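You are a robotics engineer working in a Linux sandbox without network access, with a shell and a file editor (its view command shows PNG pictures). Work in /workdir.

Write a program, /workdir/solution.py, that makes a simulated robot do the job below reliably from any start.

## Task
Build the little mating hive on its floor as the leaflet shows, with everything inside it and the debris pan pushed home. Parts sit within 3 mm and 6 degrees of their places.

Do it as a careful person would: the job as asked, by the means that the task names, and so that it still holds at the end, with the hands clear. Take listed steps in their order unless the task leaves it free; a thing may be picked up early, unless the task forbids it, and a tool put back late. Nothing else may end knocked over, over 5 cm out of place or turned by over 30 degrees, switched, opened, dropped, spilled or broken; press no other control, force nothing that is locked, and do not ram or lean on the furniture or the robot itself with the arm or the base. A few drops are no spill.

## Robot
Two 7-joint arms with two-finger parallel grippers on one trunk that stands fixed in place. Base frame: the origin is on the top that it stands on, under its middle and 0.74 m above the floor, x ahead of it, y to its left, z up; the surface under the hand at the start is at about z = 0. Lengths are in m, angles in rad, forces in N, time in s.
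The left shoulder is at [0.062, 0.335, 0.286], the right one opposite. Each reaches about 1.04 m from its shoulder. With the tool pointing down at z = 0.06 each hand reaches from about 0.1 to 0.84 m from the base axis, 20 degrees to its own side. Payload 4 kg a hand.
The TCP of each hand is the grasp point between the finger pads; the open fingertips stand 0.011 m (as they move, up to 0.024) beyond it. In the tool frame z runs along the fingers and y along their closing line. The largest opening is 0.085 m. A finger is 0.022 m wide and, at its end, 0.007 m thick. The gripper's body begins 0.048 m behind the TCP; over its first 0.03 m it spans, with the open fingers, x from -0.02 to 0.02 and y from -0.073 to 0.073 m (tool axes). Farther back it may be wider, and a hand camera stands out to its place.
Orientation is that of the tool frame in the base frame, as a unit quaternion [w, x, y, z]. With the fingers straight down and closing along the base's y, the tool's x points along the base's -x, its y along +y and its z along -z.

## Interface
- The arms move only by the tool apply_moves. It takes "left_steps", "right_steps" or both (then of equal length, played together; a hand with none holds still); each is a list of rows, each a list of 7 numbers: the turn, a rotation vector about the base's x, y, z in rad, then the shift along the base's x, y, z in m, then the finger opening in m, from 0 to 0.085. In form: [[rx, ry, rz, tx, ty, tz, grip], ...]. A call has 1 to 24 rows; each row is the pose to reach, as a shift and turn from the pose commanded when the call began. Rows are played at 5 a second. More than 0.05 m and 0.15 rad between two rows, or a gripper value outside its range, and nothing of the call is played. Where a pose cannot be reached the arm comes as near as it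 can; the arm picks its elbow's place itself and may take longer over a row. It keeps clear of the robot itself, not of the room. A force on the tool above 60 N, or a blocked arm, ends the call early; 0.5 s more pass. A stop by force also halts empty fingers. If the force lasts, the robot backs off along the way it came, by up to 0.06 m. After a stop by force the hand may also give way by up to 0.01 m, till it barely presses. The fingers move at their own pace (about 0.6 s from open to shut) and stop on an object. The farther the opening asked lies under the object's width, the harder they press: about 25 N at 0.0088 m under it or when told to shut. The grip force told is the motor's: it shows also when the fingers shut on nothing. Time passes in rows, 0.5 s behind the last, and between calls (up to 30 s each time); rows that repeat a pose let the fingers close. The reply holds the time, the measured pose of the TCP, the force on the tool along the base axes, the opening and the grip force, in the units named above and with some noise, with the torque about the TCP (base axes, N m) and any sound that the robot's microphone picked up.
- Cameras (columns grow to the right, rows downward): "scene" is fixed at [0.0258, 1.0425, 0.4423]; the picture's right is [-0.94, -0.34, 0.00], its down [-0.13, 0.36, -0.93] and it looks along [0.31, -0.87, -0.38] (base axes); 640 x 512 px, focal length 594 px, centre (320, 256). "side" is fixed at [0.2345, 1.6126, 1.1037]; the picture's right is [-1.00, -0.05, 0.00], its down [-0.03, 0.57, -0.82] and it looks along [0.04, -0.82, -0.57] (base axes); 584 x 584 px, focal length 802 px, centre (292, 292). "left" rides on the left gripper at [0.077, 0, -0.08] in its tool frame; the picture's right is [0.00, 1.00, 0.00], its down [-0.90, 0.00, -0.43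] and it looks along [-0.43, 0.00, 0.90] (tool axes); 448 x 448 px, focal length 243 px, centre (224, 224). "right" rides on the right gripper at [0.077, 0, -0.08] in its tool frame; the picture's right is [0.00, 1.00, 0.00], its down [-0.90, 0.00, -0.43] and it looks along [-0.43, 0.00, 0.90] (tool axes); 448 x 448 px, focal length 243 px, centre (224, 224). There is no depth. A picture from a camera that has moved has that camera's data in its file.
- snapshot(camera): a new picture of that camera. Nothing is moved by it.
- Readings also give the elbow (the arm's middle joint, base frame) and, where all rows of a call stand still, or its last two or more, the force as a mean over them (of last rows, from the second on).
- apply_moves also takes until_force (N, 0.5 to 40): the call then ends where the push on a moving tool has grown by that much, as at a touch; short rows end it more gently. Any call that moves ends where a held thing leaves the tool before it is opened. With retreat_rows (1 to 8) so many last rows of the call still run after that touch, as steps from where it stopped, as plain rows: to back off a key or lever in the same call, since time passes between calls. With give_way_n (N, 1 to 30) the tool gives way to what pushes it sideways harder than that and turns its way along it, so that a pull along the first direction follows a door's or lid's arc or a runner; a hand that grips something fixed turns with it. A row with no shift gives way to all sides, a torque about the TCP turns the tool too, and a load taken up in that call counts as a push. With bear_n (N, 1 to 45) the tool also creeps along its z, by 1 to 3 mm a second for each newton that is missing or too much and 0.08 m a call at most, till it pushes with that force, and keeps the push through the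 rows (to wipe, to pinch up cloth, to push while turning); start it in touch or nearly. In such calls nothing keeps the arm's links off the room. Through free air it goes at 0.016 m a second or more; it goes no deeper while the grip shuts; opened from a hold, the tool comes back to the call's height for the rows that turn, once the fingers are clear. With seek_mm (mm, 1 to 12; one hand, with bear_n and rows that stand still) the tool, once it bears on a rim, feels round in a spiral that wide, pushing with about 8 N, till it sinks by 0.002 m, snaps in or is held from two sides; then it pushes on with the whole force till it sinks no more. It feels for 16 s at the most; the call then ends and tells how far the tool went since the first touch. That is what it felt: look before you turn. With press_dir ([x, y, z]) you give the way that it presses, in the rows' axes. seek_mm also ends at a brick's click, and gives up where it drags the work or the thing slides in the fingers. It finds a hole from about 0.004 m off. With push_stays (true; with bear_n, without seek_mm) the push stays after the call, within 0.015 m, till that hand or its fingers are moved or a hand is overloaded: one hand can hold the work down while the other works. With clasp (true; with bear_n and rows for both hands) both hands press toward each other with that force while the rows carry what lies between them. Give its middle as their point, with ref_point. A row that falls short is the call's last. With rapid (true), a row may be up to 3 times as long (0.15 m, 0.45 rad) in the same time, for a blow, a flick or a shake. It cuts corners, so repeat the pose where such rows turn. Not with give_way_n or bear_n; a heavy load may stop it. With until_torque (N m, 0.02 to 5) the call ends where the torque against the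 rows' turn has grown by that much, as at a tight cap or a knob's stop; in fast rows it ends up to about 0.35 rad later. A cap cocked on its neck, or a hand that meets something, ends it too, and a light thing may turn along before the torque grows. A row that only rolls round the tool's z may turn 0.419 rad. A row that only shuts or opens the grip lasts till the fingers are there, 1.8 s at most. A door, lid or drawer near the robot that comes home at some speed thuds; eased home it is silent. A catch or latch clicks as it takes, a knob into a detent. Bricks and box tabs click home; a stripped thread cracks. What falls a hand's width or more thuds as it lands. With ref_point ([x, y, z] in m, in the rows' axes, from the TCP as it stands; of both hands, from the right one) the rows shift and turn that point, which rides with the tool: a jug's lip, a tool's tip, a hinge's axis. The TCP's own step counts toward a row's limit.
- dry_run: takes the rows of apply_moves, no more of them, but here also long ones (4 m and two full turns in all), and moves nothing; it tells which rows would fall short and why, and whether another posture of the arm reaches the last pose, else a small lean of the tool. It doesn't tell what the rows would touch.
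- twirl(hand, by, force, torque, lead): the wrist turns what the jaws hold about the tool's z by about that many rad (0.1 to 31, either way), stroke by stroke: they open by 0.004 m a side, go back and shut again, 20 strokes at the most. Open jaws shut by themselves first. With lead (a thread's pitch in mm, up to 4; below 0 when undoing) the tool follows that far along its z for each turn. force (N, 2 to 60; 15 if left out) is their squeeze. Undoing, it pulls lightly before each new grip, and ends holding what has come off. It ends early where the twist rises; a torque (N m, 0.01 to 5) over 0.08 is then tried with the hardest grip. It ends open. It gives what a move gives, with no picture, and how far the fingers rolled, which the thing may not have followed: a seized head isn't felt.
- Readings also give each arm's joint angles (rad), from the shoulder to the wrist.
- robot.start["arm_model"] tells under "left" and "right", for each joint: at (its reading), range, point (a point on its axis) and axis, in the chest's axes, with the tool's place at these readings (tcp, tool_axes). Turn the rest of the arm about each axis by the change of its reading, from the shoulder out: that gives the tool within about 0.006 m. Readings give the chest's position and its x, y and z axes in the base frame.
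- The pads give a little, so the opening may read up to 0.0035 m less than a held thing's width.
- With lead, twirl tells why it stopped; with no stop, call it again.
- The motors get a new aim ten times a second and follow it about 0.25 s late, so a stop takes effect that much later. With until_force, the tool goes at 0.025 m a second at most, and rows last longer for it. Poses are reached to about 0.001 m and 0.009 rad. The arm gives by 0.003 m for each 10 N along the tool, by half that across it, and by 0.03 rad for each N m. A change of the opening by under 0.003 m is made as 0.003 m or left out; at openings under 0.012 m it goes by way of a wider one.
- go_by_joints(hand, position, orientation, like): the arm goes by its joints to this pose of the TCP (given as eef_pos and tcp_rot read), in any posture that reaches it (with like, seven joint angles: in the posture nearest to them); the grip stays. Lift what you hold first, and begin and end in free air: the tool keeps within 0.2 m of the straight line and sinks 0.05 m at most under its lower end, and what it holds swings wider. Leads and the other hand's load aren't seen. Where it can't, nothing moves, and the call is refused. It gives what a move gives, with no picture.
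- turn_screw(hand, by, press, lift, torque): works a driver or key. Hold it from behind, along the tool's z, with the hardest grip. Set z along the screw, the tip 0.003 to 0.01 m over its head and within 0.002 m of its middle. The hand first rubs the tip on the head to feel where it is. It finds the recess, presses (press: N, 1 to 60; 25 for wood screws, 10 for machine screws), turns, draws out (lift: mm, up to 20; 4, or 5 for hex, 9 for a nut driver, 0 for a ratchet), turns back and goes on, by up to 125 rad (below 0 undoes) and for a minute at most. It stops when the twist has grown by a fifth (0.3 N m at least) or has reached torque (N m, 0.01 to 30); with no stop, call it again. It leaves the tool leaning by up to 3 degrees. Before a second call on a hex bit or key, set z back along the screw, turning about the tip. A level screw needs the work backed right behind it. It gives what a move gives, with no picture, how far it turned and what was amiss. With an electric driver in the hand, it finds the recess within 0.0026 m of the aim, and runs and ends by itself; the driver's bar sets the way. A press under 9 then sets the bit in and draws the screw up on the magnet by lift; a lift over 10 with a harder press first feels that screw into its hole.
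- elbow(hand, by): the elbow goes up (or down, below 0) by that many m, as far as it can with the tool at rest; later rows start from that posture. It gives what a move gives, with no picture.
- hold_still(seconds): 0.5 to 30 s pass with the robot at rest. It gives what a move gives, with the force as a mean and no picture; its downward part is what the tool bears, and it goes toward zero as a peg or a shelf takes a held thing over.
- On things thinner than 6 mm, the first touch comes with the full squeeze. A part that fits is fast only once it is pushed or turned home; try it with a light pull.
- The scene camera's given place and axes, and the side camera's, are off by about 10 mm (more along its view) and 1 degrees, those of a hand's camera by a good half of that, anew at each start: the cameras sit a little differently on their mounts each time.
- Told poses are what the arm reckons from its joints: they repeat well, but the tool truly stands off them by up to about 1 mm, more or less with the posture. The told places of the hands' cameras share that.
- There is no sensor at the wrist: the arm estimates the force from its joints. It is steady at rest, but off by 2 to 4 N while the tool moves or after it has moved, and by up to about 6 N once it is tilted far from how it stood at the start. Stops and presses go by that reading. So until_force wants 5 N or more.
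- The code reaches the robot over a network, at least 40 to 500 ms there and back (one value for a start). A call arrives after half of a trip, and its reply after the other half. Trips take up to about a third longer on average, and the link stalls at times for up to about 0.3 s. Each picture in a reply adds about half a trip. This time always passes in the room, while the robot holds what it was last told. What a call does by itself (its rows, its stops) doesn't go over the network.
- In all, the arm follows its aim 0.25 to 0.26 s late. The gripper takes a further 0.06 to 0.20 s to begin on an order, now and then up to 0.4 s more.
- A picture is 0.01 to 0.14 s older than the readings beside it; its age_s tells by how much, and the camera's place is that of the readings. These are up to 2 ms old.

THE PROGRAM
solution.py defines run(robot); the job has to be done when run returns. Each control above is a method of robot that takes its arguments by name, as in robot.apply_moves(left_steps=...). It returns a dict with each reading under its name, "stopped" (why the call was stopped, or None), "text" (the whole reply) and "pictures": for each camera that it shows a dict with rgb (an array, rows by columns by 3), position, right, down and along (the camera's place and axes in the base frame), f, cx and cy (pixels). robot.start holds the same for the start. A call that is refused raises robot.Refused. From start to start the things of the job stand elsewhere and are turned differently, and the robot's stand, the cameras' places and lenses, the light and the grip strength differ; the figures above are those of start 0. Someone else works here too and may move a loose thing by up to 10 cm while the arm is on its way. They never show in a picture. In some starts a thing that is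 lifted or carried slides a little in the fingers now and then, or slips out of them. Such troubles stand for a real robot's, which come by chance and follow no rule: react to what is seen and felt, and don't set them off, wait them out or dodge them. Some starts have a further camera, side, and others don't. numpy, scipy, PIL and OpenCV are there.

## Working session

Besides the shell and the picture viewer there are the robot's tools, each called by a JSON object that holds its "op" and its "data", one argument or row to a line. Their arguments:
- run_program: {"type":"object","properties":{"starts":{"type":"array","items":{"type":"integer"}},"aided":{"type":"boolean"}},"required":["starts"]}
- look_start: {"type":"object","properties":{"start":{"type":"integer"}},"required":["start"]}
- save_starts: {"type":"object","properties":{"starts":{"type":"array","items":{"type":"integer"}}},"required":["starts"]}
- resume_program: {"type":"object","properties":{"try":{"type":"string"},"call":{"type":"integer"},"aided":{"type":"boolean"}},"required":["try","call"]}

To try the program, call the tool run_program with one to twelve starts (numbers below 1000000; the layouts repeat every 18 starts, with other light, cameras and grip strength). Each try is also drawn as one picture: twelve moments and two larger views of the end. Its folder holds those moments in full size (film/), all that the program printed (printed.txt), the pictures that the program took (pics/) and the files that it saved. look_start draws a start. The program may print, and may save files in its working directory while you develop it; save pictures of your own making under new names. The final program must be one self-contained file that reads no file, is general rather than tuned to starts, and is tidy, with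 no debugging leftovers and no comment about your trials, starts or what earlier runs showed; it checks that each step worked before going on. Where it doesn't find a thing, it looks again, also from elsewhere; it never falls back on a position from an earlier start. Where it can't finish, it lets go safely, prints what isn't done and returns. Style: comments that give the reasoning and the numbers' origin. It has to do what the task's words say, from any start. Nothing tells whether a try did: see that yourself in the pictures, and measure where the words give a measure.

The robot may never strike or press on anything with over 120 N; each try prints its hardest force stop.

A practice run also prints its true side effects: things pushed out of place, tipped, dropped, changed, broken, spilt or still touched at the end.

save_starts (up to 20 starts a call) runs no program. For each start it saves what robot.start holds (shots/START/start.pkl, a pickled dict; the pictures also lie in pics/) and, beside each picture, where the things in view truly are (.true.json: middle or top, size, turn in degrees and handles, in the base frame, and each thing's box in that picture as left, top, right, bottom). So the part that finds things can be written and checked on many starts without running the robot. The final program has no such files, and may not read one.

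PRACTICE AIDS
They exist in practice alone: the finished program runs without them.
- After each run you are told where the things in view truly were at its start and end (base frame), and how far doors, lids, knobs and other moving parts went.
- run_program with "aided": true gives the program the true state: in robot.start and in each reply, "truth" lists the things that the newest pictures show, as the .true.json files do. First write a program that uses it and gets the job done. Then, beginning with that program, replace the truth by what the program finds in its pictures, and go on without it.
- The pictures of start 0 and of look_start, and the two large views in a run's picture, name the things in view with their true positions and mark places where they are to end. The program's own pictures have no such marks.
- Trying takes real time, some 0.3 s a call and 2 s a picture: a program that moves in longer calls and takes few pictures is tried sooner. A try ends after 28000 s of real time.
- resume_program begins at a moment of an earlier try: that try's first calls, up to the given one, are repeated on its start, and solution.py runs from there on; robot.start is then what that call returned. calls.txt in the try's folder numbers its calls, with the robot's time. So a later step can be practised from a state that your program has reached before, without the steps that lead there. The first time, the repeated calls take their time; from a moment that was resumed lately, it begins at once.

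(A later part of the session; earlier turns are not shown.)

```bash
cd /workdir; cat src/e_world.py; cat src/g_robot.py
```

```text
# ----------------------------------------------------------------------------
# What is known of the table.
# ----------------------------------------------------------------------------
HALF_TURN = flat(0, 0, np.pi)
UPRIGHT = [np.eye(4)]


def lying(shape, *turns):
    """The poses in which the shape rests on the table after each of these turns (degrees)."""
    rotations = [turn(np.radians(vector)) for vector in turns]
    return [pose(-R @ shape.middle * [1, 1, 0] - EZ * (shape.edges[:, :3] @ R[2]).min(), R) for R in rotations]


# How far a thing may be off, as turns and shifts.  In the jaws it lies flat against the pads,
# but may slide down and turn between them; in a seat it keeps within the play of grooves or pegs,
# unless it has been left sitting askew or high.
IN_JAWS = np.array([0.005, 0.08, 0.008, 0.8 * MM, 0.6 * MM, 3 * MM])
SEATED = np.array([0.005, 0.005, 0.005, 0.5 * MM, 0.5 * MM, 0.5 * MM])
IN_RACK = np.array([0.02, 0.02, 0.02, 2 * MM, 2 * MM, 0.5 * MM])
IN_SLOT = np.array([0.003, 0.003, 0.008, 0.7 * MM, 3 * MM, 0.4 * MM])
ASKEW = np.array([0.02, 0.02, 0.03, 2 * MM, 2 * MM, 3 * MM])
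FALLEN = np.repeat([0.05, 3 * MM], 3)

# A thing whose pictures score this much is taken without trying other places.
SURE = 0.58
# How far a thing is looked for that someone has moved (by up to 0.1 m).
MOVED = 0.14
RESTS = {CELL: UPRIGHT + lying(CELL, (0, 76, 0)), BLOCK: UPRIGHT + lying(BLOCK, (0, 90, 0), (90, 0, 0))}


class World:
    """The things of the job; those that have been found make up the scene."""

    def __init__(self):
        def new(name, shape, at=np.eye(4), on=None):
            return Thing(name, shape, at, on)

        self.room = new("room", ROOM)
        self.leaflet, self.table = new("leaflet", LEAFLET, LEAN, self.room), new("table", TABLE, on=self.room)
        self.floor, self.pan = new("floor", FLOOR), new("debris pan", PAN)
        self.feeder, self.candy = new("feeder", FEEDER), new("candy", CANDY)
        self.block, self.crown = new("entrance block", BLOCK), new("crown board", CROWN)
        self.cell, self.roof = new("queen cell", CELL), new("roof", ROOF)
        self.stand = new("cell stand", CELL_STAND)
        # The racks hold their parts 44 and 46 mm apart, on a base 8 mm thick.
        self.wall_rack, self.frame_rack = new("wall rack", WALL_RACK), new("frame rack", FRAME_RACK)
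        walls = zip(("entrance wall", "end wall", "side wall", "side wall"), (ENTRANCE_WALL, END_WALL, SIDE_WALL, SIDE_WALL))
        self.entrance_wall, self.end_wall, *self.side_walls = (
            new(name, shape, flat(0, (44 * i - 66) * MM, z=8 * MM), self.wall_rack) for i, (name, shape) in enumerate(walls))
        frames = zip(("frame", "frame", "frame", "excluder"), (FRAME, FRAME, FRAME, EXCLUDER))
        *self.frames, self.excluder = (
            new(name, shape, flat((46 * i - 69) * MM, 0, z=8 * MM), self.frame_rack) for i, (name, shape) in enumerate(frames))
        self.things = [thing for value in vars(self).values() for thing in np.atleast_1d(value)]
        # The arms also keep clear of what stands for the things that haven't been seen.
        self.scene, self.unseen = [], []

    def on_table(self, places, margin=0.0):
        """Which places lie on the table, as far as that is known."""
        if self.room not in self.scene:
            return np.linalg.norm(places - [0.3, 0], axis=1) < 0.9
        local = carry(inverse(self.room.T), np.c_[places, np.zeros(len(places))])[:, :2]
        return ((local > TABLE.least[:2] + margin) & (local < TABLE.most[:2] - margin)).all(1)

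    def forget(self, thing):
        self.scene = [other for other in self.scene if other not in family(thing, self.things)]

    def telling(self, thing):
        """What is looked for to find the thing: the racks' bases are of the table's colour,
        so their parts speak for them."""
        group = family(thing, self.things)
        return group if thing.shape in GRASPS else group[1:] or group

    def admit(self, thing):
        self.scene += [member for member in family(thing, self.things) if member is not self.table and member not in self.scene]

    def find(self, thing, views, near=None, first=False):
        """Search the views for the thing with what rides on it; if found, it joins the scene.

        near is a place and a distance to keep to.  With first, it is first tried where it was.
        """
        def within(places):
            return self.on_table(places) & (near is None or np.linalg.norm(places - near[0][:2], axis=1) < near[1])

        was = thing.T
        self.forget(thing)
        best = self.confirm(thing, views, False) if first else 0
        best_pose = thing.T if best else was
        for rest in RESTS.get(thing.shape, UPRIGHT):
            if best > SURE:
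                break
            thing.T = rest
            for rank, move in enumerate(likely_places(views, self.scene, self.telling(thing), within, 4)):
                thing.T = move @ rest
                score = self.confirm(thing, views) * (0.97 - 0.07 * rank)
                if score > best:
                    best, best_pose = score, thing.T
        thing.T = best_pose
        thing.turn_toward(was)
        if best > 0:
            self.admit(thing)
        return best > 0

    def confirm(self, thing, views, turning=True):
        """Fit the thing from where it is thought to be; zero if the pictures don't bear it out."""
        scene, telling = list(dict.fromkeys(self.scene + family(thing, self.things))), self.telling(thing)
        views, free = sorted(views, key=lambda v: -v.worth(telling))[:4], {thing: standing(15 * MM, 0.2)}
        start, around = thing.T, np.linspace(-1, 1, 13) * (4 * MM + 0.08 * thing.shape.radius)

        def fitted(motion, carefully=False):
            thing.T = motion @ start
            with on_trial(views):
                if carefully:
                    careful_fit(views, scene, free, [telling])
                else:
                    fit(views, scene, free, telling, (20, 16, 12, 9, 7, 6) * (thing is self.room) + (4, 3, 2, 1.5, 1.5))
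                return support(views, scene, telling), thing.T

        found, thing.T = best = fitted(np.eye(4))
        if found.score < GOOD and found.colours > 0.3 and thing is not self.room:
            thing.T = start
            motions = likely_motions(views, scene, telling, pose(thing.middle()), 0, 0, np.linspace(-0.2, 0.2, 21), around, around, 0)
            found, thing.T = best = max([best, *map(fitted, motions[:2])], key=lambda option: option[0])
            if 0.25 < found.score < GOOD:
                found, thing.T = max(best, fitted(thing.T @ inverse(start), True), key=lambda option: option[0])
        if turning and thing.shape in (CROWN, FLOOR):
            self.orient(thing, views, scene)
        NOTE("confirm", thing.name, thing.T, found)
        # Where the table meets the dark walls, much of its edge doesn't show.
        enough = 0.3 if thing is self.room else 0.45
        return found.score if found.edges > enough and found.colours > 0.3 and found.length > 25 else 0

    def hunt(self, part, views, reach):
        """Search the views for a part that may lie any way within this reach; if found, it joins the scene, loose.

        If only its colour is found, it is left there for the next search to start from.
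        """
        def fitted(T, doubt=FALLEN, favour=1.0):
            part.T = T
            with on_trial(views):
                fit(views, scene, {part: doubt}, [part], (4, 3, 2.5, 2, 1.5, 1.5, 1.5))
                found = support(views, scene, [part])
            # Of two poses that fit, the one that accounts for more edges is right.
            merit = max(0, found.edges - 0.4) * found.length * found.colours * favour
            return (merit, hunt.scores(part.T[None], True)[0]), part.T, found

        def best():
            return max(options, key=lambda option: option[0])[1:]

        part.fix_to(None)
        self.forget(part)
        was, shape, scene = part.T, part.shape, self.scene + [part]
        hunt = Hunt(views, self.scene, shape, was)
        options = [fitted(T) for T in (was, *hunt.best(reach, True), *hunt.best(reach, False))]
        options += [fitted(T) for T in best()[0] @ shape.flips]
        # A part that seems to lie nearly flat on the table does so, unless that fits clearly worse.
        options += [fitted(shape.rested(T), standing(3 * MM, 0.05), 1.15) for _, T, _ in options if not differ(shape.rested(T), T, 8 * MM, 0.2)]
        T, found = best()
        NOTE("hunt", part.name, T, np.array(found))
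        part.T = T if found.colours > 0.6 else was
        if found.edges < FAIR or found.colours < 0.35 or found.length < 150:
            return False
        # A plain box is the same either way up.
        part.T = T @ pose(2 * shape.middle, turn(EX * np.pi)) if len(shape.low) == 1 and T[2, 2] < 0 else T
        self.admit(part)
        return True

    def review(self, views, place, built):
        """See whether the parts round a place where something has fallen still stand as they did."""
        self.refresh(views, place, [])
        for part in [thing for thing in self.scene if thing.shape in GRASPS and thing not in (self.floor, *built)]:
            carrier, at = part.on, part.at
            if math.dist(part.middle()[:2], place[:2]) > 0.25:
                continue
            with on_trial(views):
                fit(views, self.scene, {part: SEATED}, [part])
                found, part.at = support(views, self.scene, [part]), at
            if found.length > 200 and found.edges < SURE:
                was = part.T
                if not self.hunt(part, views, 0.2) or not differ(part.T, was, 2 * MM, 0.03):
                    part.on, part.at = carrier, at
                    self.admit(part)

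    def follow(self, part, views, swing):
        """Look for a held part that may have slid by up to 36 mm and swung round the pads by up to this angle."""
        def fitted(motion):
            part.T = motion @ was
            with on_trial(views):
                careful_fit(views, self.scene, {part: IN_JAWS}, [[part]])
                return support(views, self.scene, [part]).score, part.T

        was, to_beat = part.T, support(views, self.scene, [part]).score + 0.1
        motions = likely_motions(views, self.scene, [part], part.pivot(), 0, np.arange(-swing, swing, 0.025), 0,
                                 np.linspace(-4, 4, 5) * MM, 0, np.arange(-6, 37, 1.5) * MM)
        score, found = max(map(fitted, motions), key=lambda option: option[0], default=(0, was))
        NOTE("   wide", score, to_beat, apart(found, was))
        part.T = found if score > to_beat else was

    def in_sight(self, thing, views):
        """The share of the thing's upper faces that the best of the views would show."""
        points = np.vstack([carry(t.T, t.shape.skin[t.shape.skin[:, 3:6] @ t.T[2, :3] > 0.4][::5, :3]) for t in self.telling(thing)])
        others = [other for other in self.scene if other not in family(thing, self.things)]
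        return max(view.visible(carry(inverse(view.T), points), others).mean() for view in views)

    def refresh(self, views, place, but):
        """Bring up to date what else is in good sight near this place."""
        for thing in list(self.scene):
            if (thing.on is None and thing not in (self.room, *but) and math.dist(thing.middle(), place) < 0.3
                    and self.in_sight(thing, views) > 0.8):
                self.find(thing, views, (thing.middle(), MOVED), True)
                self.admit(thing)

    def orient(self, thing, views, scene):
        """Of the two ways round that a nearly symmetric thing may stand, take the one that fits."""
        ways, scores = (thing.T, thing.T @ HALF_TURN), []
        for thing.T in ways:
            scores.append(support(views, scene, [thing]).edges)
        thing.T = ways[np.argmax(scores)]
def NOTE(*a): pass

# ----------------------------------------------------------------------------
# The robot.
# ----------------------------------------------------------------------------

class Trouble(Exception):
    """A step didn't work out; it may be tried afresh."""


class Hand:
    """One arm with its gripper and camera: the last readings, and what it was last told."""

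    def __init__(self, name, start):
        self.name, self.arm, self.camera = name, Arm(start, name), Camera()
        self.read(start)
        self.aim, self.grip, self.load, self.grasp = self.T, WIDE, None, None

    def read(self, reply):
        w, x, y, z = reply[self.name + "_tcp_rot"]
        self.T = pose(reply[self.name + "_eef_pos"], Rotation.from_quat([x, y, z, w]).as_matrix())
        self.q = np.array(reply[self.name + "_joint angles"])
        self.gap = min(reply[self.name + "_finger_gap"], WIDE)
        self.force = np.array(reply[self.name + "_ft_force"])

    def holds(self):
        """Whether the jaws rest on a thing of the expected width; the pads give by up to 3.5 mm."""
        return max(self.grasp.width - 4 * MM, self.grip + 0.4 * MM) < self.gap < self.grasp.width + 2.5 * MM

    def take_over(self, thing):
        thing.fix_to(self)
        self.load = thing

    def hand_over(self, carrier):
        if self.load:
            self.load.fix_to(carrier)
        self.load = None

    def pads(self):
        """The frame between the pads, 8 mm from their ends, with its z as near to straight down as a slide can go."""
        return self.T @ pose(EZ * (fingertip(self.gap) - 8 * MM), turn(EY * math.atan2(-self.T[2, 0], -self.T[2, 2])))

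    def square_load(self, free=(0, 1, 0, 0, 0, 1)):
        """The jaws centre and square what they hold: it can only swing between the pads and slide down."""
        pads, gripped = self.pads(), self.T @ inverse(self.grasp.tool)
        motion = inverse(pads) @ self.load.T @ inverse(gripped) @ pads
        self.load.T = pads @ nudge(np.r_[turn_of(motion), motion[:3, 3]] * free) @ inverse(pads) @ gripped

    def grasp_as_it_is(self):
        return Grasp(inverse(self.load.at), self.grasp.width, 0, self.grasp.straight)

    def bite(self):
        return bite(self.load.shape, inverse(self.load.at)[None], self.grasp.width)[0]

    def load_balls(self):
        return NO_BALLS if self.load is None else placed(self.load.at, self.load.shape.balls)

    def balls(self, loaded=False):
        return self.arm.balls(self.q, self.gap, self.load_balls() if loaded else NO_BALLS)[0]

    def column(self):
        """The part of the arm that can't get out of the way."""
        return self.arm.limbs[self.arm.carriers == 0]


class Rig:
    """Moves and pictures, planned against the world."""

    def __init__(self, robot, world):
        self.robot, self.world = robot, world
        self.hands = [Hand(name, robot.start) for name in HANDS]

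    def other(self, hand):
        return self.hands[hand is self.hands[0]]

    def call(self, control, **arguments):
        """Call the robot; tells why the call was stopped, if it was."""
        try:
            reply = getattr(self.robot, control)(**arguments)
        except self.robot.Refused as refusal:
            raise Trouble(f"the robot refused a move ({refusal})") from None
        for hand in self.hands:
            hand.read(reply)
        return reply["stopped"]

    def line(self, hand, goal, row=0.02, grip=None, hold=0, **guard):
        """Move the tool straight to the goal in rows of this length; tells whether it was stopped."""
        hand.grip = hand.grip if grip is None else float(np.clip(grip, 0, WIDE))
        distance, angle = apart(hand.aim, goal)
        count = max(1, math.ceil(distance / row), math.ceil(angle / (4 * row)))
        way = [between(hand.aim, goal, min(1, (i + 1) / count)) for i in range(count + hold)]
        for i in range(0, len(way), 24):
            rows = [[*turn_of(T[:3, :3] @ hand.aim[:3, :3].T).tolist(), *(T - hand.aim)[:3, 3].tolist(), hand.grip] for T in way[i:i + 24]]
            stopped = self.call("apply_moves", **{hand.name + "_steps": rows}, **guard)
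            hand.aim = way[i:i + 24][-1]
            # After a stop, or short of a pose, the next rows count from where the tool is.
            if stopped or apart(hand.aim, hand.T)[0] > 8 * MM:
                hand.aim = hand.T
                return stopped or "fell short"
        return None

    def home_in(self, hand, goal, points, along):
        """Bring the tool to the goal so that these points of it lie right, seen along a direction.

        The arm reaches a pose only to 1 mm and half a degree, but tells where it is to
        0.1 mm: so it is aimed off by what it missed till that is under 0.25 mm.
        """
        aim = goal
        for _ in range(7):
            self.line(hand, aim, hold=2)
            misses = carry(hand.T, points) - carry(goal, points)
            worst = np.linalg.norm(np.cross(misses, along), axis=1).max()
            NOTE("   home_in", worst * 1000, turn_of(hand.T[:3, :3] @ goal[:3, :3].T) * 1000)
            if worst < 0.25 * MM:
                break
            middle = pose(carry(aim, points.mean(0)))
            aim = middle @ nudge(-0.6 * np.r_[turn_of(hand.T[:3, :3] @ goal[:3, :3].T), misses.mean(0)]) @ inverse(middle) @ aim

    def rise(self, hand, height):
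        """Go straight up till the TCP is at least this high."""
        if hand.aim[2, 3] < height - MM:
            self.line(hand, shifted(hand.aim, EZ * (height - hand.aim[2, 3])))

    def jaws(self, hand, opening):
        self.line(hand, hand.aim, grip=opening, hold=2)

    def space(self, hand, without=(), whole=True):
        """The hand's space, with the other arm as it stands or (not whole) taken to give way."""
        other = self.other(hand)
        things = [thing for thing in self.world.scene + self.world.unseen
                  if thing not in without and not (hand.load and hand.load in (thing, thing.on))]
        return Space(hand.arm, things, other.balls(True) if whole else other.column(), hand.gap, hand.load_balls())

    def swing(self, hand, goal):
        """Go by the joints, in pieces short enough for the robot: it lets the tool stray
        0.2 m from the straight line and sink 0.05 m under its lower end."""
        q = np.linspace(hand.q, goal, 21)
        tools = hand.arm.links(q)[:, 7]
        places = tools[:, :3, 3]
        if (np.linalg.norm(places - np.linspace(places[0], places[-1], 21), axis=1).max() > 0.13
                or places[:, 2].min() < places[[0, -1], 2].min() - 0.03):
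            self.swing(hand, q[10])
            return self.swing(hand, goal)
        x, y, z, w = Rotation.from_matrix(tools[-1, :3, :3]).as_quat().tolist()
        stopped = self.call("go_by_joints", hand=hand.name, position=places[-1].tolist(), orientation=[w, x, y, z], like=goal.tolist())
        hand.aim = hand.T if stopped else tools[-1]
        if stopped:
            raise Trouble(f"the {hand.name} arm was stopped on its way ({stopped})")

    def travel(self, hand, goal, opening=None):
        """Bring the arm to a posture by a free route; the other arm gives way if it must.

        The jaws are set to the opening before that if they have room, else afterwards.
        """
        if opening is not None:
            space = self.space(hand)
            space.gap = opening
            if space.room(hand.q[None]) < 0.01:
                self.travel(hand, goal)
            self.jaws(hand, opening)
        if abs(hand.q - goal).max() < 0.01:
            return
        # A large part that is tipped may swing round in the jaws.
        lean = 0.45 if hand.load and hand.load.shape.radius > 0.05 else np.pi
        self.make_way(hand, goal[None])
        route = self.space(hand).route(hand.q, goal, lean)
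        if route is None:
            wished = self.space(hand, whole=False).route(hand.q, goal, lean)
            if wished and self.make_way(hand, on_the_way([hand.q, *wished], 0.1)):
                route = self.space(hand).route(hand.q, goal, lean)
        if route is None:
            raise Trouble(f"no free route for the {hand.name} arm")
        for posture in route:
            self.swing(hand, posture)

    def make_way(self, hand, postures):
        """Have the other arm keep 50 mm off these postures, if it is empty; tells whether it moved."""
        other, fixed = self.other(hand), len(hand.column())
        needed = hand.arm.balls(postures, WIDE, hand.load_balls())[:, fixed:]
        if other.load or room_from_balls(needed, other.balls()[fixed:]).min() > 0.05:
            return False
        return self.park(other, needed.reshape(-1, 4))

    def park(self, hand, keep_off=NO_BALLS):
        """Raise the arm into a crook over its own column, as near as may be; tells whether it moved."""
        azimuth, lean, forearm, roll = DICE.uniform([-2.2, -0.7, 0.7, -2.5], [1.6, 0.4, 1.3, 2.5], (300, 4)).T
        q = np.c_[azimuth, lean, 0 * lean, forearm - lean, 0 * lean, np.full(len(lean), 1.7), roll]
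        space, keep_off = self.space(hand), np.vstack([keep_off, TRUNK_BALLS])
        off = [room_from_balls(balls[len(hand.column()):], keep_off) for balls in hand.arm.balls(q, hand.gap)]
        room = np.minimum(space.room(q), np.array(off) - 0.04)
        for goal in q[np.argsort(np.linalg.norm((q - hand.q) * LEVERS, axis=1) + 100 * (0.03 - room).clip(0))][:4]:
            route = space.route(hand.q, goal)
            with contextlib.suppress(Trouble):
                for posture in route or []:
                    self.swing(hand, posture)
                if route:
                    return True
        return False

    def picture(self, hand):
        """A picture from the hand's camera, once the arm has come to rest."""
        self.call("hold_still", seconds=0.5)
        picture = self.robot.snapshot(camera=hand.name)["pictures"][hand.name]
        return View(picture, hand.camera, np.vstack([POLE_BALLS] + [h.balls() for h in self.hands]))

    def look(self, *wishes):
        """A picture from a camera aimed as wished, or None."""
        hand = self.aim_camera(*wishes)
        return hand and self.picture(hand)

    def aim_camera(self, points, distance, hands=None, dislike=None, keep_off=NO_BALLS):
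        """Bring a camera to where it sees these points from about that far; tells its hand, or None.

        dislike(directions) is an added cost for each direction from the points to the camera.
        """
        target = points.mean(0)
        directions = np.array([turn(EZ * azimuth) @ turn(-EY * elevation) @ EX
                               for azimuth in np.radians(np.arange(0, 360, 30)) for elevation in np.radians([20, 35, 50, 65, 80])])
        cameras, costs = [], []
        for direction, extra in zip(directions, dislike(directions) if dislike else 1 - directions[:, 2]):
            for farther in 1, 1.5:
                eye = target + farther * distance * direction
                hidden = np.any([t.shape.hits(carry(inverse(t.T), eye), (points - eye) @ t.T[:3, :3]) < 0.97 for t in self.world.scene], 0)
                side = unit(np.cross(direction, EZ))
                for roll in np.radians(np.arange(0, 360, 45)):
                    # Aimed 12 degrees off, the points show in the upper part, clear of the fingers.
                    cameras.append(pose(eye, np.array([side, np.cross(side, direction), -direction]).T @ turn(EZ * roll) @ turn(-EX * 0.2)))
                    costs.append(extra + 4 * hidden.mean() + 2 * (farther - 1))
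        tools, costs = np.array(cameras) @ inverse(MOUNT), np.array(costs)
        tools, costs = tools[tools[:, 2, 2] < 0], costs[tools[:, 2, 2] < 0]
        choices = []
        for hand in hands or [h for h in self.hands if h.load is None]:
            space = self.space(hand, whole=self.other(hand).load is not None)
            space.others = np.vstack([space.others, keep_off])
            cheap = np.argsort(costs)[:400]
            q, posture_costs = space.postures(tools[cheap, None], hand_too=True)
            q, total = q[:, 0], costs[cheap] + posture_costs + 0.5 * np.linalg.norm((q[:, 0] - hand.q) * LEVERS, axis=1)
            for i in np.argsort(total)[:25]:
                if np.isfinite(total[i]):
                    eye = (tools[cheap[i]] @ MOUNT)[:3, 3]
                    sight = chain(target, eye + 0.1 * unit(target - eye), 0.01)
                    body = np.vstack([hand.arm.balls(q[i], hand.gap)[0, :len(hand.arm.limbs)], space.others])
                    choices.append((total[i] + 3 * (room_from_balls(sight, body) < -0.005), hand, q[i]))
        for _, hand, posture in sorted(choices, key=lambda choice: choice[0])[:4]:
            try:
                self.travel(hand, posture)
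            except Trouble:
                continue
            return hand
        return None
```

```bash
cd /workdir; cat src/c_shapes.py
```

```text
# ----------------------------------------------------------------------------
# Shapes.  Every thing is a few coloured boxes and upright rods, written down
# in millimetres as measured in close pictures; the origin is under its middle.
# ----------------------------------------------------------------------------
WOOD, GREEN, BLUE, YELLOW, RED, ORANGE, CREAM, GREY, BROWN, PAPER, VENEER, PLAIN = range(12)


def box(x, y, z, colour):
    """A box.  A single number for x or y means from minus to plus that much."""
    spans = [(-s, s) if np.isscalar(s) else sorted(s) for s in (x, y, z)]
    return [[*np.transpose(spans).ravel(), colour, 0]]


def rod(x, y, radius, z, colour, corner=False):
    """An upright rod; of one that rounds off a corner only the outer quarter shows."""
    return [[x - radius, y - radius, z[0], x + radius, y + radius, z[1], colour, 1 + corner]]


def mirrored(solids, *axes):
    """The solids with their mirror images along each of the axes."""
    for axis in axes:
        images = np.array(solids, float)
        images[:, [axis, axis + 3]] = -images[:, [axis + 3, axis]]
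        solids = solids + images.tolist()
    return solids


def ring(x, y, radius, z):
    """The outline of a hole."""
    return [(x + radius * math.cos(a), y + radius * math.sin(a), z) for a in np.linspace(0, 2 * np.pi, 17)]


def steps(length, spacing):
    """Evenly spread shares of a length, at most this far apart."""
    count = max(1, math.ceil(length / spacing))
    return (np.arange(count) + 0.5) / count


class Shape:
    """Solids, with points on their edges (to fit) and on their skin (to recognise).

    An edge's row has the point, the direction, the way in to where the bevelled edge shows,
    and the edge's number.  turns tells in how many ways round the shape looks the same.
    """

    def __init__(self, solids, marks=(), spacing=2.5 * MM, bevel=0.0, turns=1):
        solids, self.bevel, self.turns = np.array(solids, float), bevel * MM, turns
        self.low, self.high = solids[:, :3] * MM, solids[:, 3:6] * MM
        self.colours, self.round, self.corner = solids[:, 6].astype(int), solids[:, 7] > 0, solids[:, 7] > 1
        self.middles, self.halves = (self.low + self.high) / 2, (self.high - self.low) / 2
        self.least, self.most = self.low.min(0), self.high.max(0)
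        self.middle, self.half = (self.least + self.most) / 2, (self.most - self.least) / 2
        self.radius, self.spacing = np.linalg.norm(self.half), spacing
        edges = [edge for i in range(len(solids)) for edge in (self.rims if self.round[i] else self.ridges)(i)]
        edges += [[[*(a + b) / 2, *unit(b - a), 0, 0, 0] for a, b in itertools.pairwise(np.array(line) * MM)] for line in marks]
        self.edges = np.array([[*row, number] for number, edge in enumerate(edges) for row in edge])
        skin = np.vstack([self.faces(i, self.radius / 16) for i in range(len(solids))])
        self.skin = skin[self.distance(skin[:, :3] + 0.1 * MM * skin[:, 3:6]) > 0]

    def balls(self):
        """Eighty small balls spread over the shape, corners first, to stand for it when it is carried."""
        points = np.vstack([self.edges[:, :3], self.skin[:, :3]])
        away, chosen = np.linalg.norm(points - self.middle, axis=1), []
        for _ in range(80):
            chosen.append(points[away.argmax()])
            to_newest = np.linalg.norm(points - chosen[-1], axis=1)
            away = np.minimum(away, to_newest) if chosen[1:] else to_newest
        return np.c_[chosen, np.full(80, away.max() / 4)]

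    def flips(self):
        """The ways round in which it takes up about the same room; colours hardly tell them apart."""
        turns = QUARTER_TURNS[(abs(abs(QUARTER_TURNS) @ self.half - self.half) < 0.13 * self.half.max()).all(1)]
        # A board with battens on it is turned over about the board.
        heights = {round(z, 3) for z in (self.middle[2], self.middles[self.halves.prod(1).argmax(), 2])}
        return np.vstack([poses_of(turns, (np.eye(3) - turns) @ [*self.middle[:2], z]) for z in heights])

    def hull(self):
        return ConvexHull(self.edges[:, :3]).equations

    def rested(self, T):
        """The pose, tipped and lowered so that the side of its hull that is under its middle lies on the table."""
        normals, depths = self.hull[:, :3] @ T[:3, :3].T, -self.hull @ [*self.middle, 1]
        side = np.argmax(-normals[:, 2] / depths)
        axis = np.cross(normals[side], -EZ) + 1e-12
        R = turn(unit(axis) * math.asin(min(1, np.linalg.norm(axis)))) @ T[:3, :3]
        return pose([*carry(T, self.middle)[:2], depths[side]] - R @ self.middle, R)

    def ridges(self, i):
        """A box's edges, but not where they lie flush with a neighbour."""
        for axis in np.flatnonzero(self.halves[i] > 1.6 * MM):
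            along, across, upward = np.roll(np.eye(3), -axis, 0)
            sides = [a * across + b * upward for a, b in itertools.product((-1, 1), repeat=2)]
            shares = 2 * steps(2 * self.halves[i, axis], self.spacing)[:, None] - 1
            for side in sides:
                points = self.middles[i] + self.halves[i] * (side + shares * along)
                filled = sum(self.distance(points + 0.1 * MM * probe) == 0 for probe in sides)
                yield np.c_[points, np.tile(along, (len(points), 1)), np.outer(filled == 1, -side / 2)][filled % 2 == 1]

    def radials(self, i, angles):
        """The directions from a rod's axis at these angles, as far as it shows there."""
        radials = np.c_[np.cos(angles), np.sin(angles)]
        return radials[(radials * self.middles[i, :2] * self.corner[i] >= 0).all(1)]

    def rims(self, i):
        radius = self.halves[i, 0]
        for z, inward in (self.low[i, 2], 0.5), (self.high[i, 2], -0.5):
            yield [[*(self.middles[i, :2] + radius * out), z, -out[1], out[0], 0, *-out / 2, inward]
                   for out in self.radials(i, 2 * np.pi * steps(2 * np.pi * radius, self.spacing / 2))]

    def faces(self, i, spacing):
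        """Point, normal and colour on the faces of a solid."""
        found = []
        for axis, sign in itertools.product(range(3), (-1, 1)):
            shares = [[sign] if k == axis else 2 * steps(2 * self.halves[i, k], spacing) - 1 for k in range(3)]
            points = np.array(list(itertools.product(*shares)))
            normals = np.tile(sign * np.eye(3)[axis], (len(points), 1))
            if self.round[i]:
                # Squeeze the square onto the circle.
                points[:, :2] *= np.sqrt(1 - points[:, 1::-1] ** 2 / 2)
                normals = normals if axis == 2 else points * [1, 1, 0]
            if np.prod(np.delete(self.halves[i], axis)) > spacing ** 2 / 8:
                found.append(np.c_[self.middles[i] + self.halves[i] * points, normals, np.full(len(points), self.colours[i])])
        return np.vstack(found + [np.zeros((0, 7))])

    def outlines(self, eye):
        """The edges, with the lines where the rods turn away from this eye."""
        found = [self.edges]
        for i in np.flatnonzero(self.round):
            middle, half = self.middles[i], self.halves[i]
            away = np.linalg.norm((eye - middle)[:2])
            if away > 1.5 * half[0]:
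                angles = math.atan2(*(eye - middle)[1::-1]) + np.array([-1, 1]) * math.acos(half[0] / away)
                for out in self.radials(i, angles):
                    found.append([[*(middle + half * [*out, 2 * s - 1]), *EZ, 0, 0, 0, -len(found)] for s in steps(2 * half[2], 1.5 * MM)])
        return np.vstack(found)

    def distance(self, points):
        """How far the points lie outside; zero within."""
        corner = self.halves[:, 0] * self.round
        x, y, z = (np.maximum(abs(points[:, k, None] - self.middles[:, k]) - self.halves[:, k] + (k < 2) * corner, 0)
                   for k in range(3))
        return np.sqrt((np.maximum(np.sqrt(x * x + y * y) - corner, 0) ** 2 + z * z).min(1))

    def hits(self, eye, rays):
        """At what multiple of each ray from the eye the shape begins (inf for a miss)."""
        out = np.full(len(rays), np.inf)
        pace = 1 / np.where(abs(rays) < 1e-9, 1e-9, rays)
        ends = (self.least - eye) * pace, (self.most - eye) * pace
        near = np.flatnonzero(np.minimum(*ends).max(1).clip(0) < np.maximum(*ends).min(1))
        # The solids are taken a hair smaller, so that none hides its own edges.
        ends = [[(limit[:, k] - eye[k]) * pace[near, k, None] for limit in (self.low + 1e-4, self.high - 1e-4)] for k in range(3)]
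        enter = np.maximum.reduce([np.minimum(*pair) for pair in ends])
        leave = np.minimum.reduce([np.maximum(*pair) for pair in ends])
        for i in np.flatnonzero(self.round):
            offset, level = (eye - self.middles[i])[:2], rays[near, :2]
            a, b = (level ** 2).sum(1) + 1e-12, level @ offset
            root = np.sqrt(np.maximum(b * b - a * (offset @ offset - (self.halves[i, 0] - 2e-4) ** 2), 0))
            enter[:, i], leave[:, i] = np.maximum(enter[:, i], (-b - root) / a), np.minimum(leave[:, i], (root - b) / a)
        out[near] = np.where((enter < leave) & (leave > 0), enter, np.inf).min(1)
        return out


def tray(x, y, height, wall, radius, colour):
    """An open box with rounded corners."""
    return (box(x - wall, y - wall, (0, wall), colour) + mirrored(box((x - wall, x), y - radius, (0, height), colour), 0)
            + mirrored(box(x - radius, (y - wall, y), (0, height), colour), 1)
            + mirrored(rod(x - radius, y - radius, radius, (0, height), colour, True), 0, 1))


# The floor: x runs from the entrance to the feeder end, the pan's slot opens toward -y.
DECK, EAVES = 26, 126
POST = (box((89, 107), (49, 67), (DECK, EAVES), WOOD)
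        + box((82, 89), (49, 53.4), (DECK, EAVES), WOOD) + box((82, 89), (62.6, 67), (DECK, EAVES), WOOD)
        + box((89, 93.4), (42, 49), (DECK, EAVES), WOOD) + box((102.6, 107), (42, 49), (DECK, EAVES), WOOD))
FLOOR = Shape(
    box(107, 67, (0, 4), BROWN) + mirrored(box((71, 107), 67, (4, 18), WOOD), 0) + box(71, (46, 67), (4, 18), WOOD)
    + box(107, 67, (18, DECK), WOOD) + mirrored(POST, 0, 1)
    + rod(98, 58, 3, (EAVES, 134), PLAIN) + rod(-98, -58, 3, (EAVES, 134), PLAIN)
    + box((-140, -107), 41.5, (18, DECK), WOOD) + box((-78, 22), 40, (DECK, DECK + 0.3), GREY)
    + box((31, 35), 40, (DECK, 30), WOOD) + box((82, 86), 35, (DECK, 30), WOOD)
    + mirrored(box((40, 76), (46, 50), (DECK, 30), WOOD), 1)
    + box((-122, -118), 32, (DECK, 30), WOOD) + mirrored(box((-118, -104), (27.5, 32), (DECK, 30), WOOD), 1))
PAN = Shape(tray(69.5, 54.7, 12, 1, 3, GREY) + box(12, (-82, -54.7), (0, 3), GREY) + rod(0, -73, 8, (3, 28), RED))
FEEDER = Shape(tray(22.5, 45, 80, 2, 3.5, ORANGE), bevel=0.3, turns=2)
CANDY = Shape(box(16, 36, (0, 34), CREAM), bevel=0.8, turns=2)
END_WALL = Shape(box(48.5, 4, (0, 100), BLUE), bevel=0.45, turns=2)
ENTRANCE_WALL = Shape(box(48.5, 4, (12, 100), YELLOW) + mirrored(box((18, 48.5), 4, (0, 12), YELLOW), 0), bevel=0.45, turns=2)
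TEETH = (-88.5, -76.2), (-56, -43.3), (-23, -10.2), (10, 19.7), (28.1, 88.5)
SIDE_WALL = Shape(sum((box(tooth, 4, (90, 100), GREEN) for tooth in TEETH), box(88.5, 4, (0, 90), GREEN)), bevel=0.25)
EXCLUDER = Shape(box(3, 62, (90, 98), GREY) + box(2, 47, (0, 90), GREY), turns=2)
BLOCK = Shape(box(6, 25, (0, 24), RED), bevel=0.9, turns=2)
FRAME = Shape(box(9, 62, (77, 85), WOOD) + mirrored(box(6, (40, 46), (0, 77), WOOD), 1)
              + box(6, 40, (0, 5.5), WOOD) + box(1, 40, (5.5, 77), YELLOW), bevel=0.15, turns=2)
CROWN = Shape(box(107, 67, (0, 6), WOOD) + box(7, 50, (6, 22), WOOD) + mirrored(box((75, 89), 50, (6, 22), WOOD), 0),
              [ring(-49.6, 0, 7, 6), ring(98, 58, 4, 6), ring(-98, -58, 4, 6)])
CELL = Shape(rod(0, 0, 10.8, (31, 43), RED) + rod(0, 0, 6, (21, 31), RED) + rod(0, 0, 4.5, (5, 21), PLAIN) + rod(0, 0, 2, (0, 5), PLAIN), turns=24)
ROOF = Shape(box(114.5, 74.5, (0, 35), GREEN) + box(114.5, 74.5, (35, 37), GREY) + box(30, 7, (37, 57), BROWN), turns=2)

# What is on the table besides the parts: two racks with pegs, and a stand for the cell.
WALL_RACK = Shape(sum((mirrored(box((22, 38), (y + 5.3, y + 11), (8, 30), BROWN), 0, 1) for y in (-66, -22, 22, 66)),
                      box(94, 85, (0, 8), BROWN)))
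FRAME_RACK = Shape(sum((mirrored(box((x + 7, x + 13), (22, 38), (8, 30), BROWN), 0, 1) for x in (-69, -23, 23, 69)),
                       box(88, 60, (0, 8), BROWN)))
CELL_STAND = Shape(rod(0, 0, 19.5, (0, 4), BROWN) + rod(0, 0, 13.3, (4, 35), BROWN), [ring(0, 0, 6, 35)])
# The leaflet is a sheet that leans back by 30 degrees from its lower edge.
LEAFLET = Shape(box((0, 298), 207.5, (-1, 0), PAPER), spacing=8 * MM)
# From its lower edge: the table top, and the leaflet's stand and the two walls behind it.
TABLE = Shape(box((-686, 214), (-700, 680), (-1, 0), VENEER), spacing=8 * MM)
ROOM = Shape(box((80, 190), 130, (0, 120), PLAIN) + box((214, 400), 900, (0, 1500), PLAIN)
             + box((-900, 400), (-900, -700), (0, 1500), PLAIN), spacing=1.0)
LEAN = pose((0, 0, 8 * MM), turn(-EY * math.radians(59.7)))


class Thing:
    """A shape at a pose, on the table or carried along by another thing or a hand."""

    def __init__(self, name, shape, at, on=None):
        self.name, self.shape, self.at, self.on = name, shape, at, on

    @property
    def T(self):
        return self.at if self.on is None else self.on.T @ self.at

    @T.setter
    def T(self, value):
        self.at = value if self.on is None else inverse(self.on.T) @ value

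    def fix_to(self, carrier):
        """From now on the thing goes with the carrier (None: stays where it is)."""
        here, self.on = self.T, carrier
        self.T = here

    def middle(self):
        return carry(self.T, self.shape.middle)

    def pivot(self):
        """The frame in which its small motions are reckoned: in a hand between the pads, else at its middle."""
        if self.on is None:
            return pose(self.middle())
        return pose(self.middle(), self.on.T[:3, :3]) if isinstance(self.on, Thing) else self.on.pads()

    def turn_toward(self, T):
        """Of the ways round that look the same, take the one nearest to this pose."""
        ways = [self.T @ flat(0, 0, 2 * np.pi * i / self.shape.turns) for i in range(self.shape.turns)]
        self.T = min(ways, key=lambda way: apart(way, T)[1])


# ----------------------------------------------------------------------------
# The robot's body as balls (x, y, z, radius), measured in pictures of it.
# ----------------------------------------------------------------------------
def chain(start, end, radius):
    """Balls along a line, close enough to make a smooth rod."""
    count = math.ceil(math.dist(start, end) / (0.8 * radius)) + 1
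    return np.c_[np.linspace(start, end, count), np.full(count, radius)]


def fingertip(gap):
    """How far the tips stand beyond the TCP: the fingers swing on links of 57 mm."""
    return math.sqrt((57 * MM) ** 2 - (gap / 2 - 5 * MM) ** 2) - 32 * MM


def finger_balls(gap):
    """Both fingers, in the tool frame: tip, pad, knuckle and the links behind."""
    y, z = gap / 2 / MM, fingertip(gap) / MM
    finger = [(x, y + 3.5, z - 3.5, 3.5) for x in (-8, -2.7, 2.7, 8)]
    finger += [(x, y + 6.3, z - back, 6.3) for x in (-5.5, 5.5) for back in (12, 21, 30)]
    finger += [(x, y + 7, z - 53, 7) for x in (-13, 13)]
    finger += [(0, y + 15, z - 44, 14), (0, y / 2 + 36, z / 2 - 58, 15), (0, 47 + y / 8, -62 - 0.66 * y, 16)]
    return np.vstack([finger, np.array(finger) * [1, -1, 1, 1]]) * MM


# The palm and the gripper's body, the camera on its bracket, and the box opposite.
HAND_BALLS = MM * np.vstack([
    chain((0, -22, -70), (0, 22, -70), 21), [(0, 0, -108, 41), (0, 0, -135, 41), (-44, 0, -95, 20), (-44, 0, -112, 20)],
    [(81, 0, -100, 22), (55, 0, -115, 18)], chain((52, -30, -157), (52, 30, -157), 22)])
# The camera pole stands between the arms and leans back.
POLE_BALLS = MM * np.vstack([chain((0, 0, 10), (0, 0, 55), 52), chain((-30, 0, 75), (-110, 0, 75), 38),
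                             chain((-80, 0, 90), (-380, 0, 900), 28)])
# The robot's own planner also keeps the arms out of the space above the pole.
TRUNK_BALLS = np.vstack([POLE_BALLS, MM * chain((-200, 0, 100), (-100, 0, 850), 45)])
```

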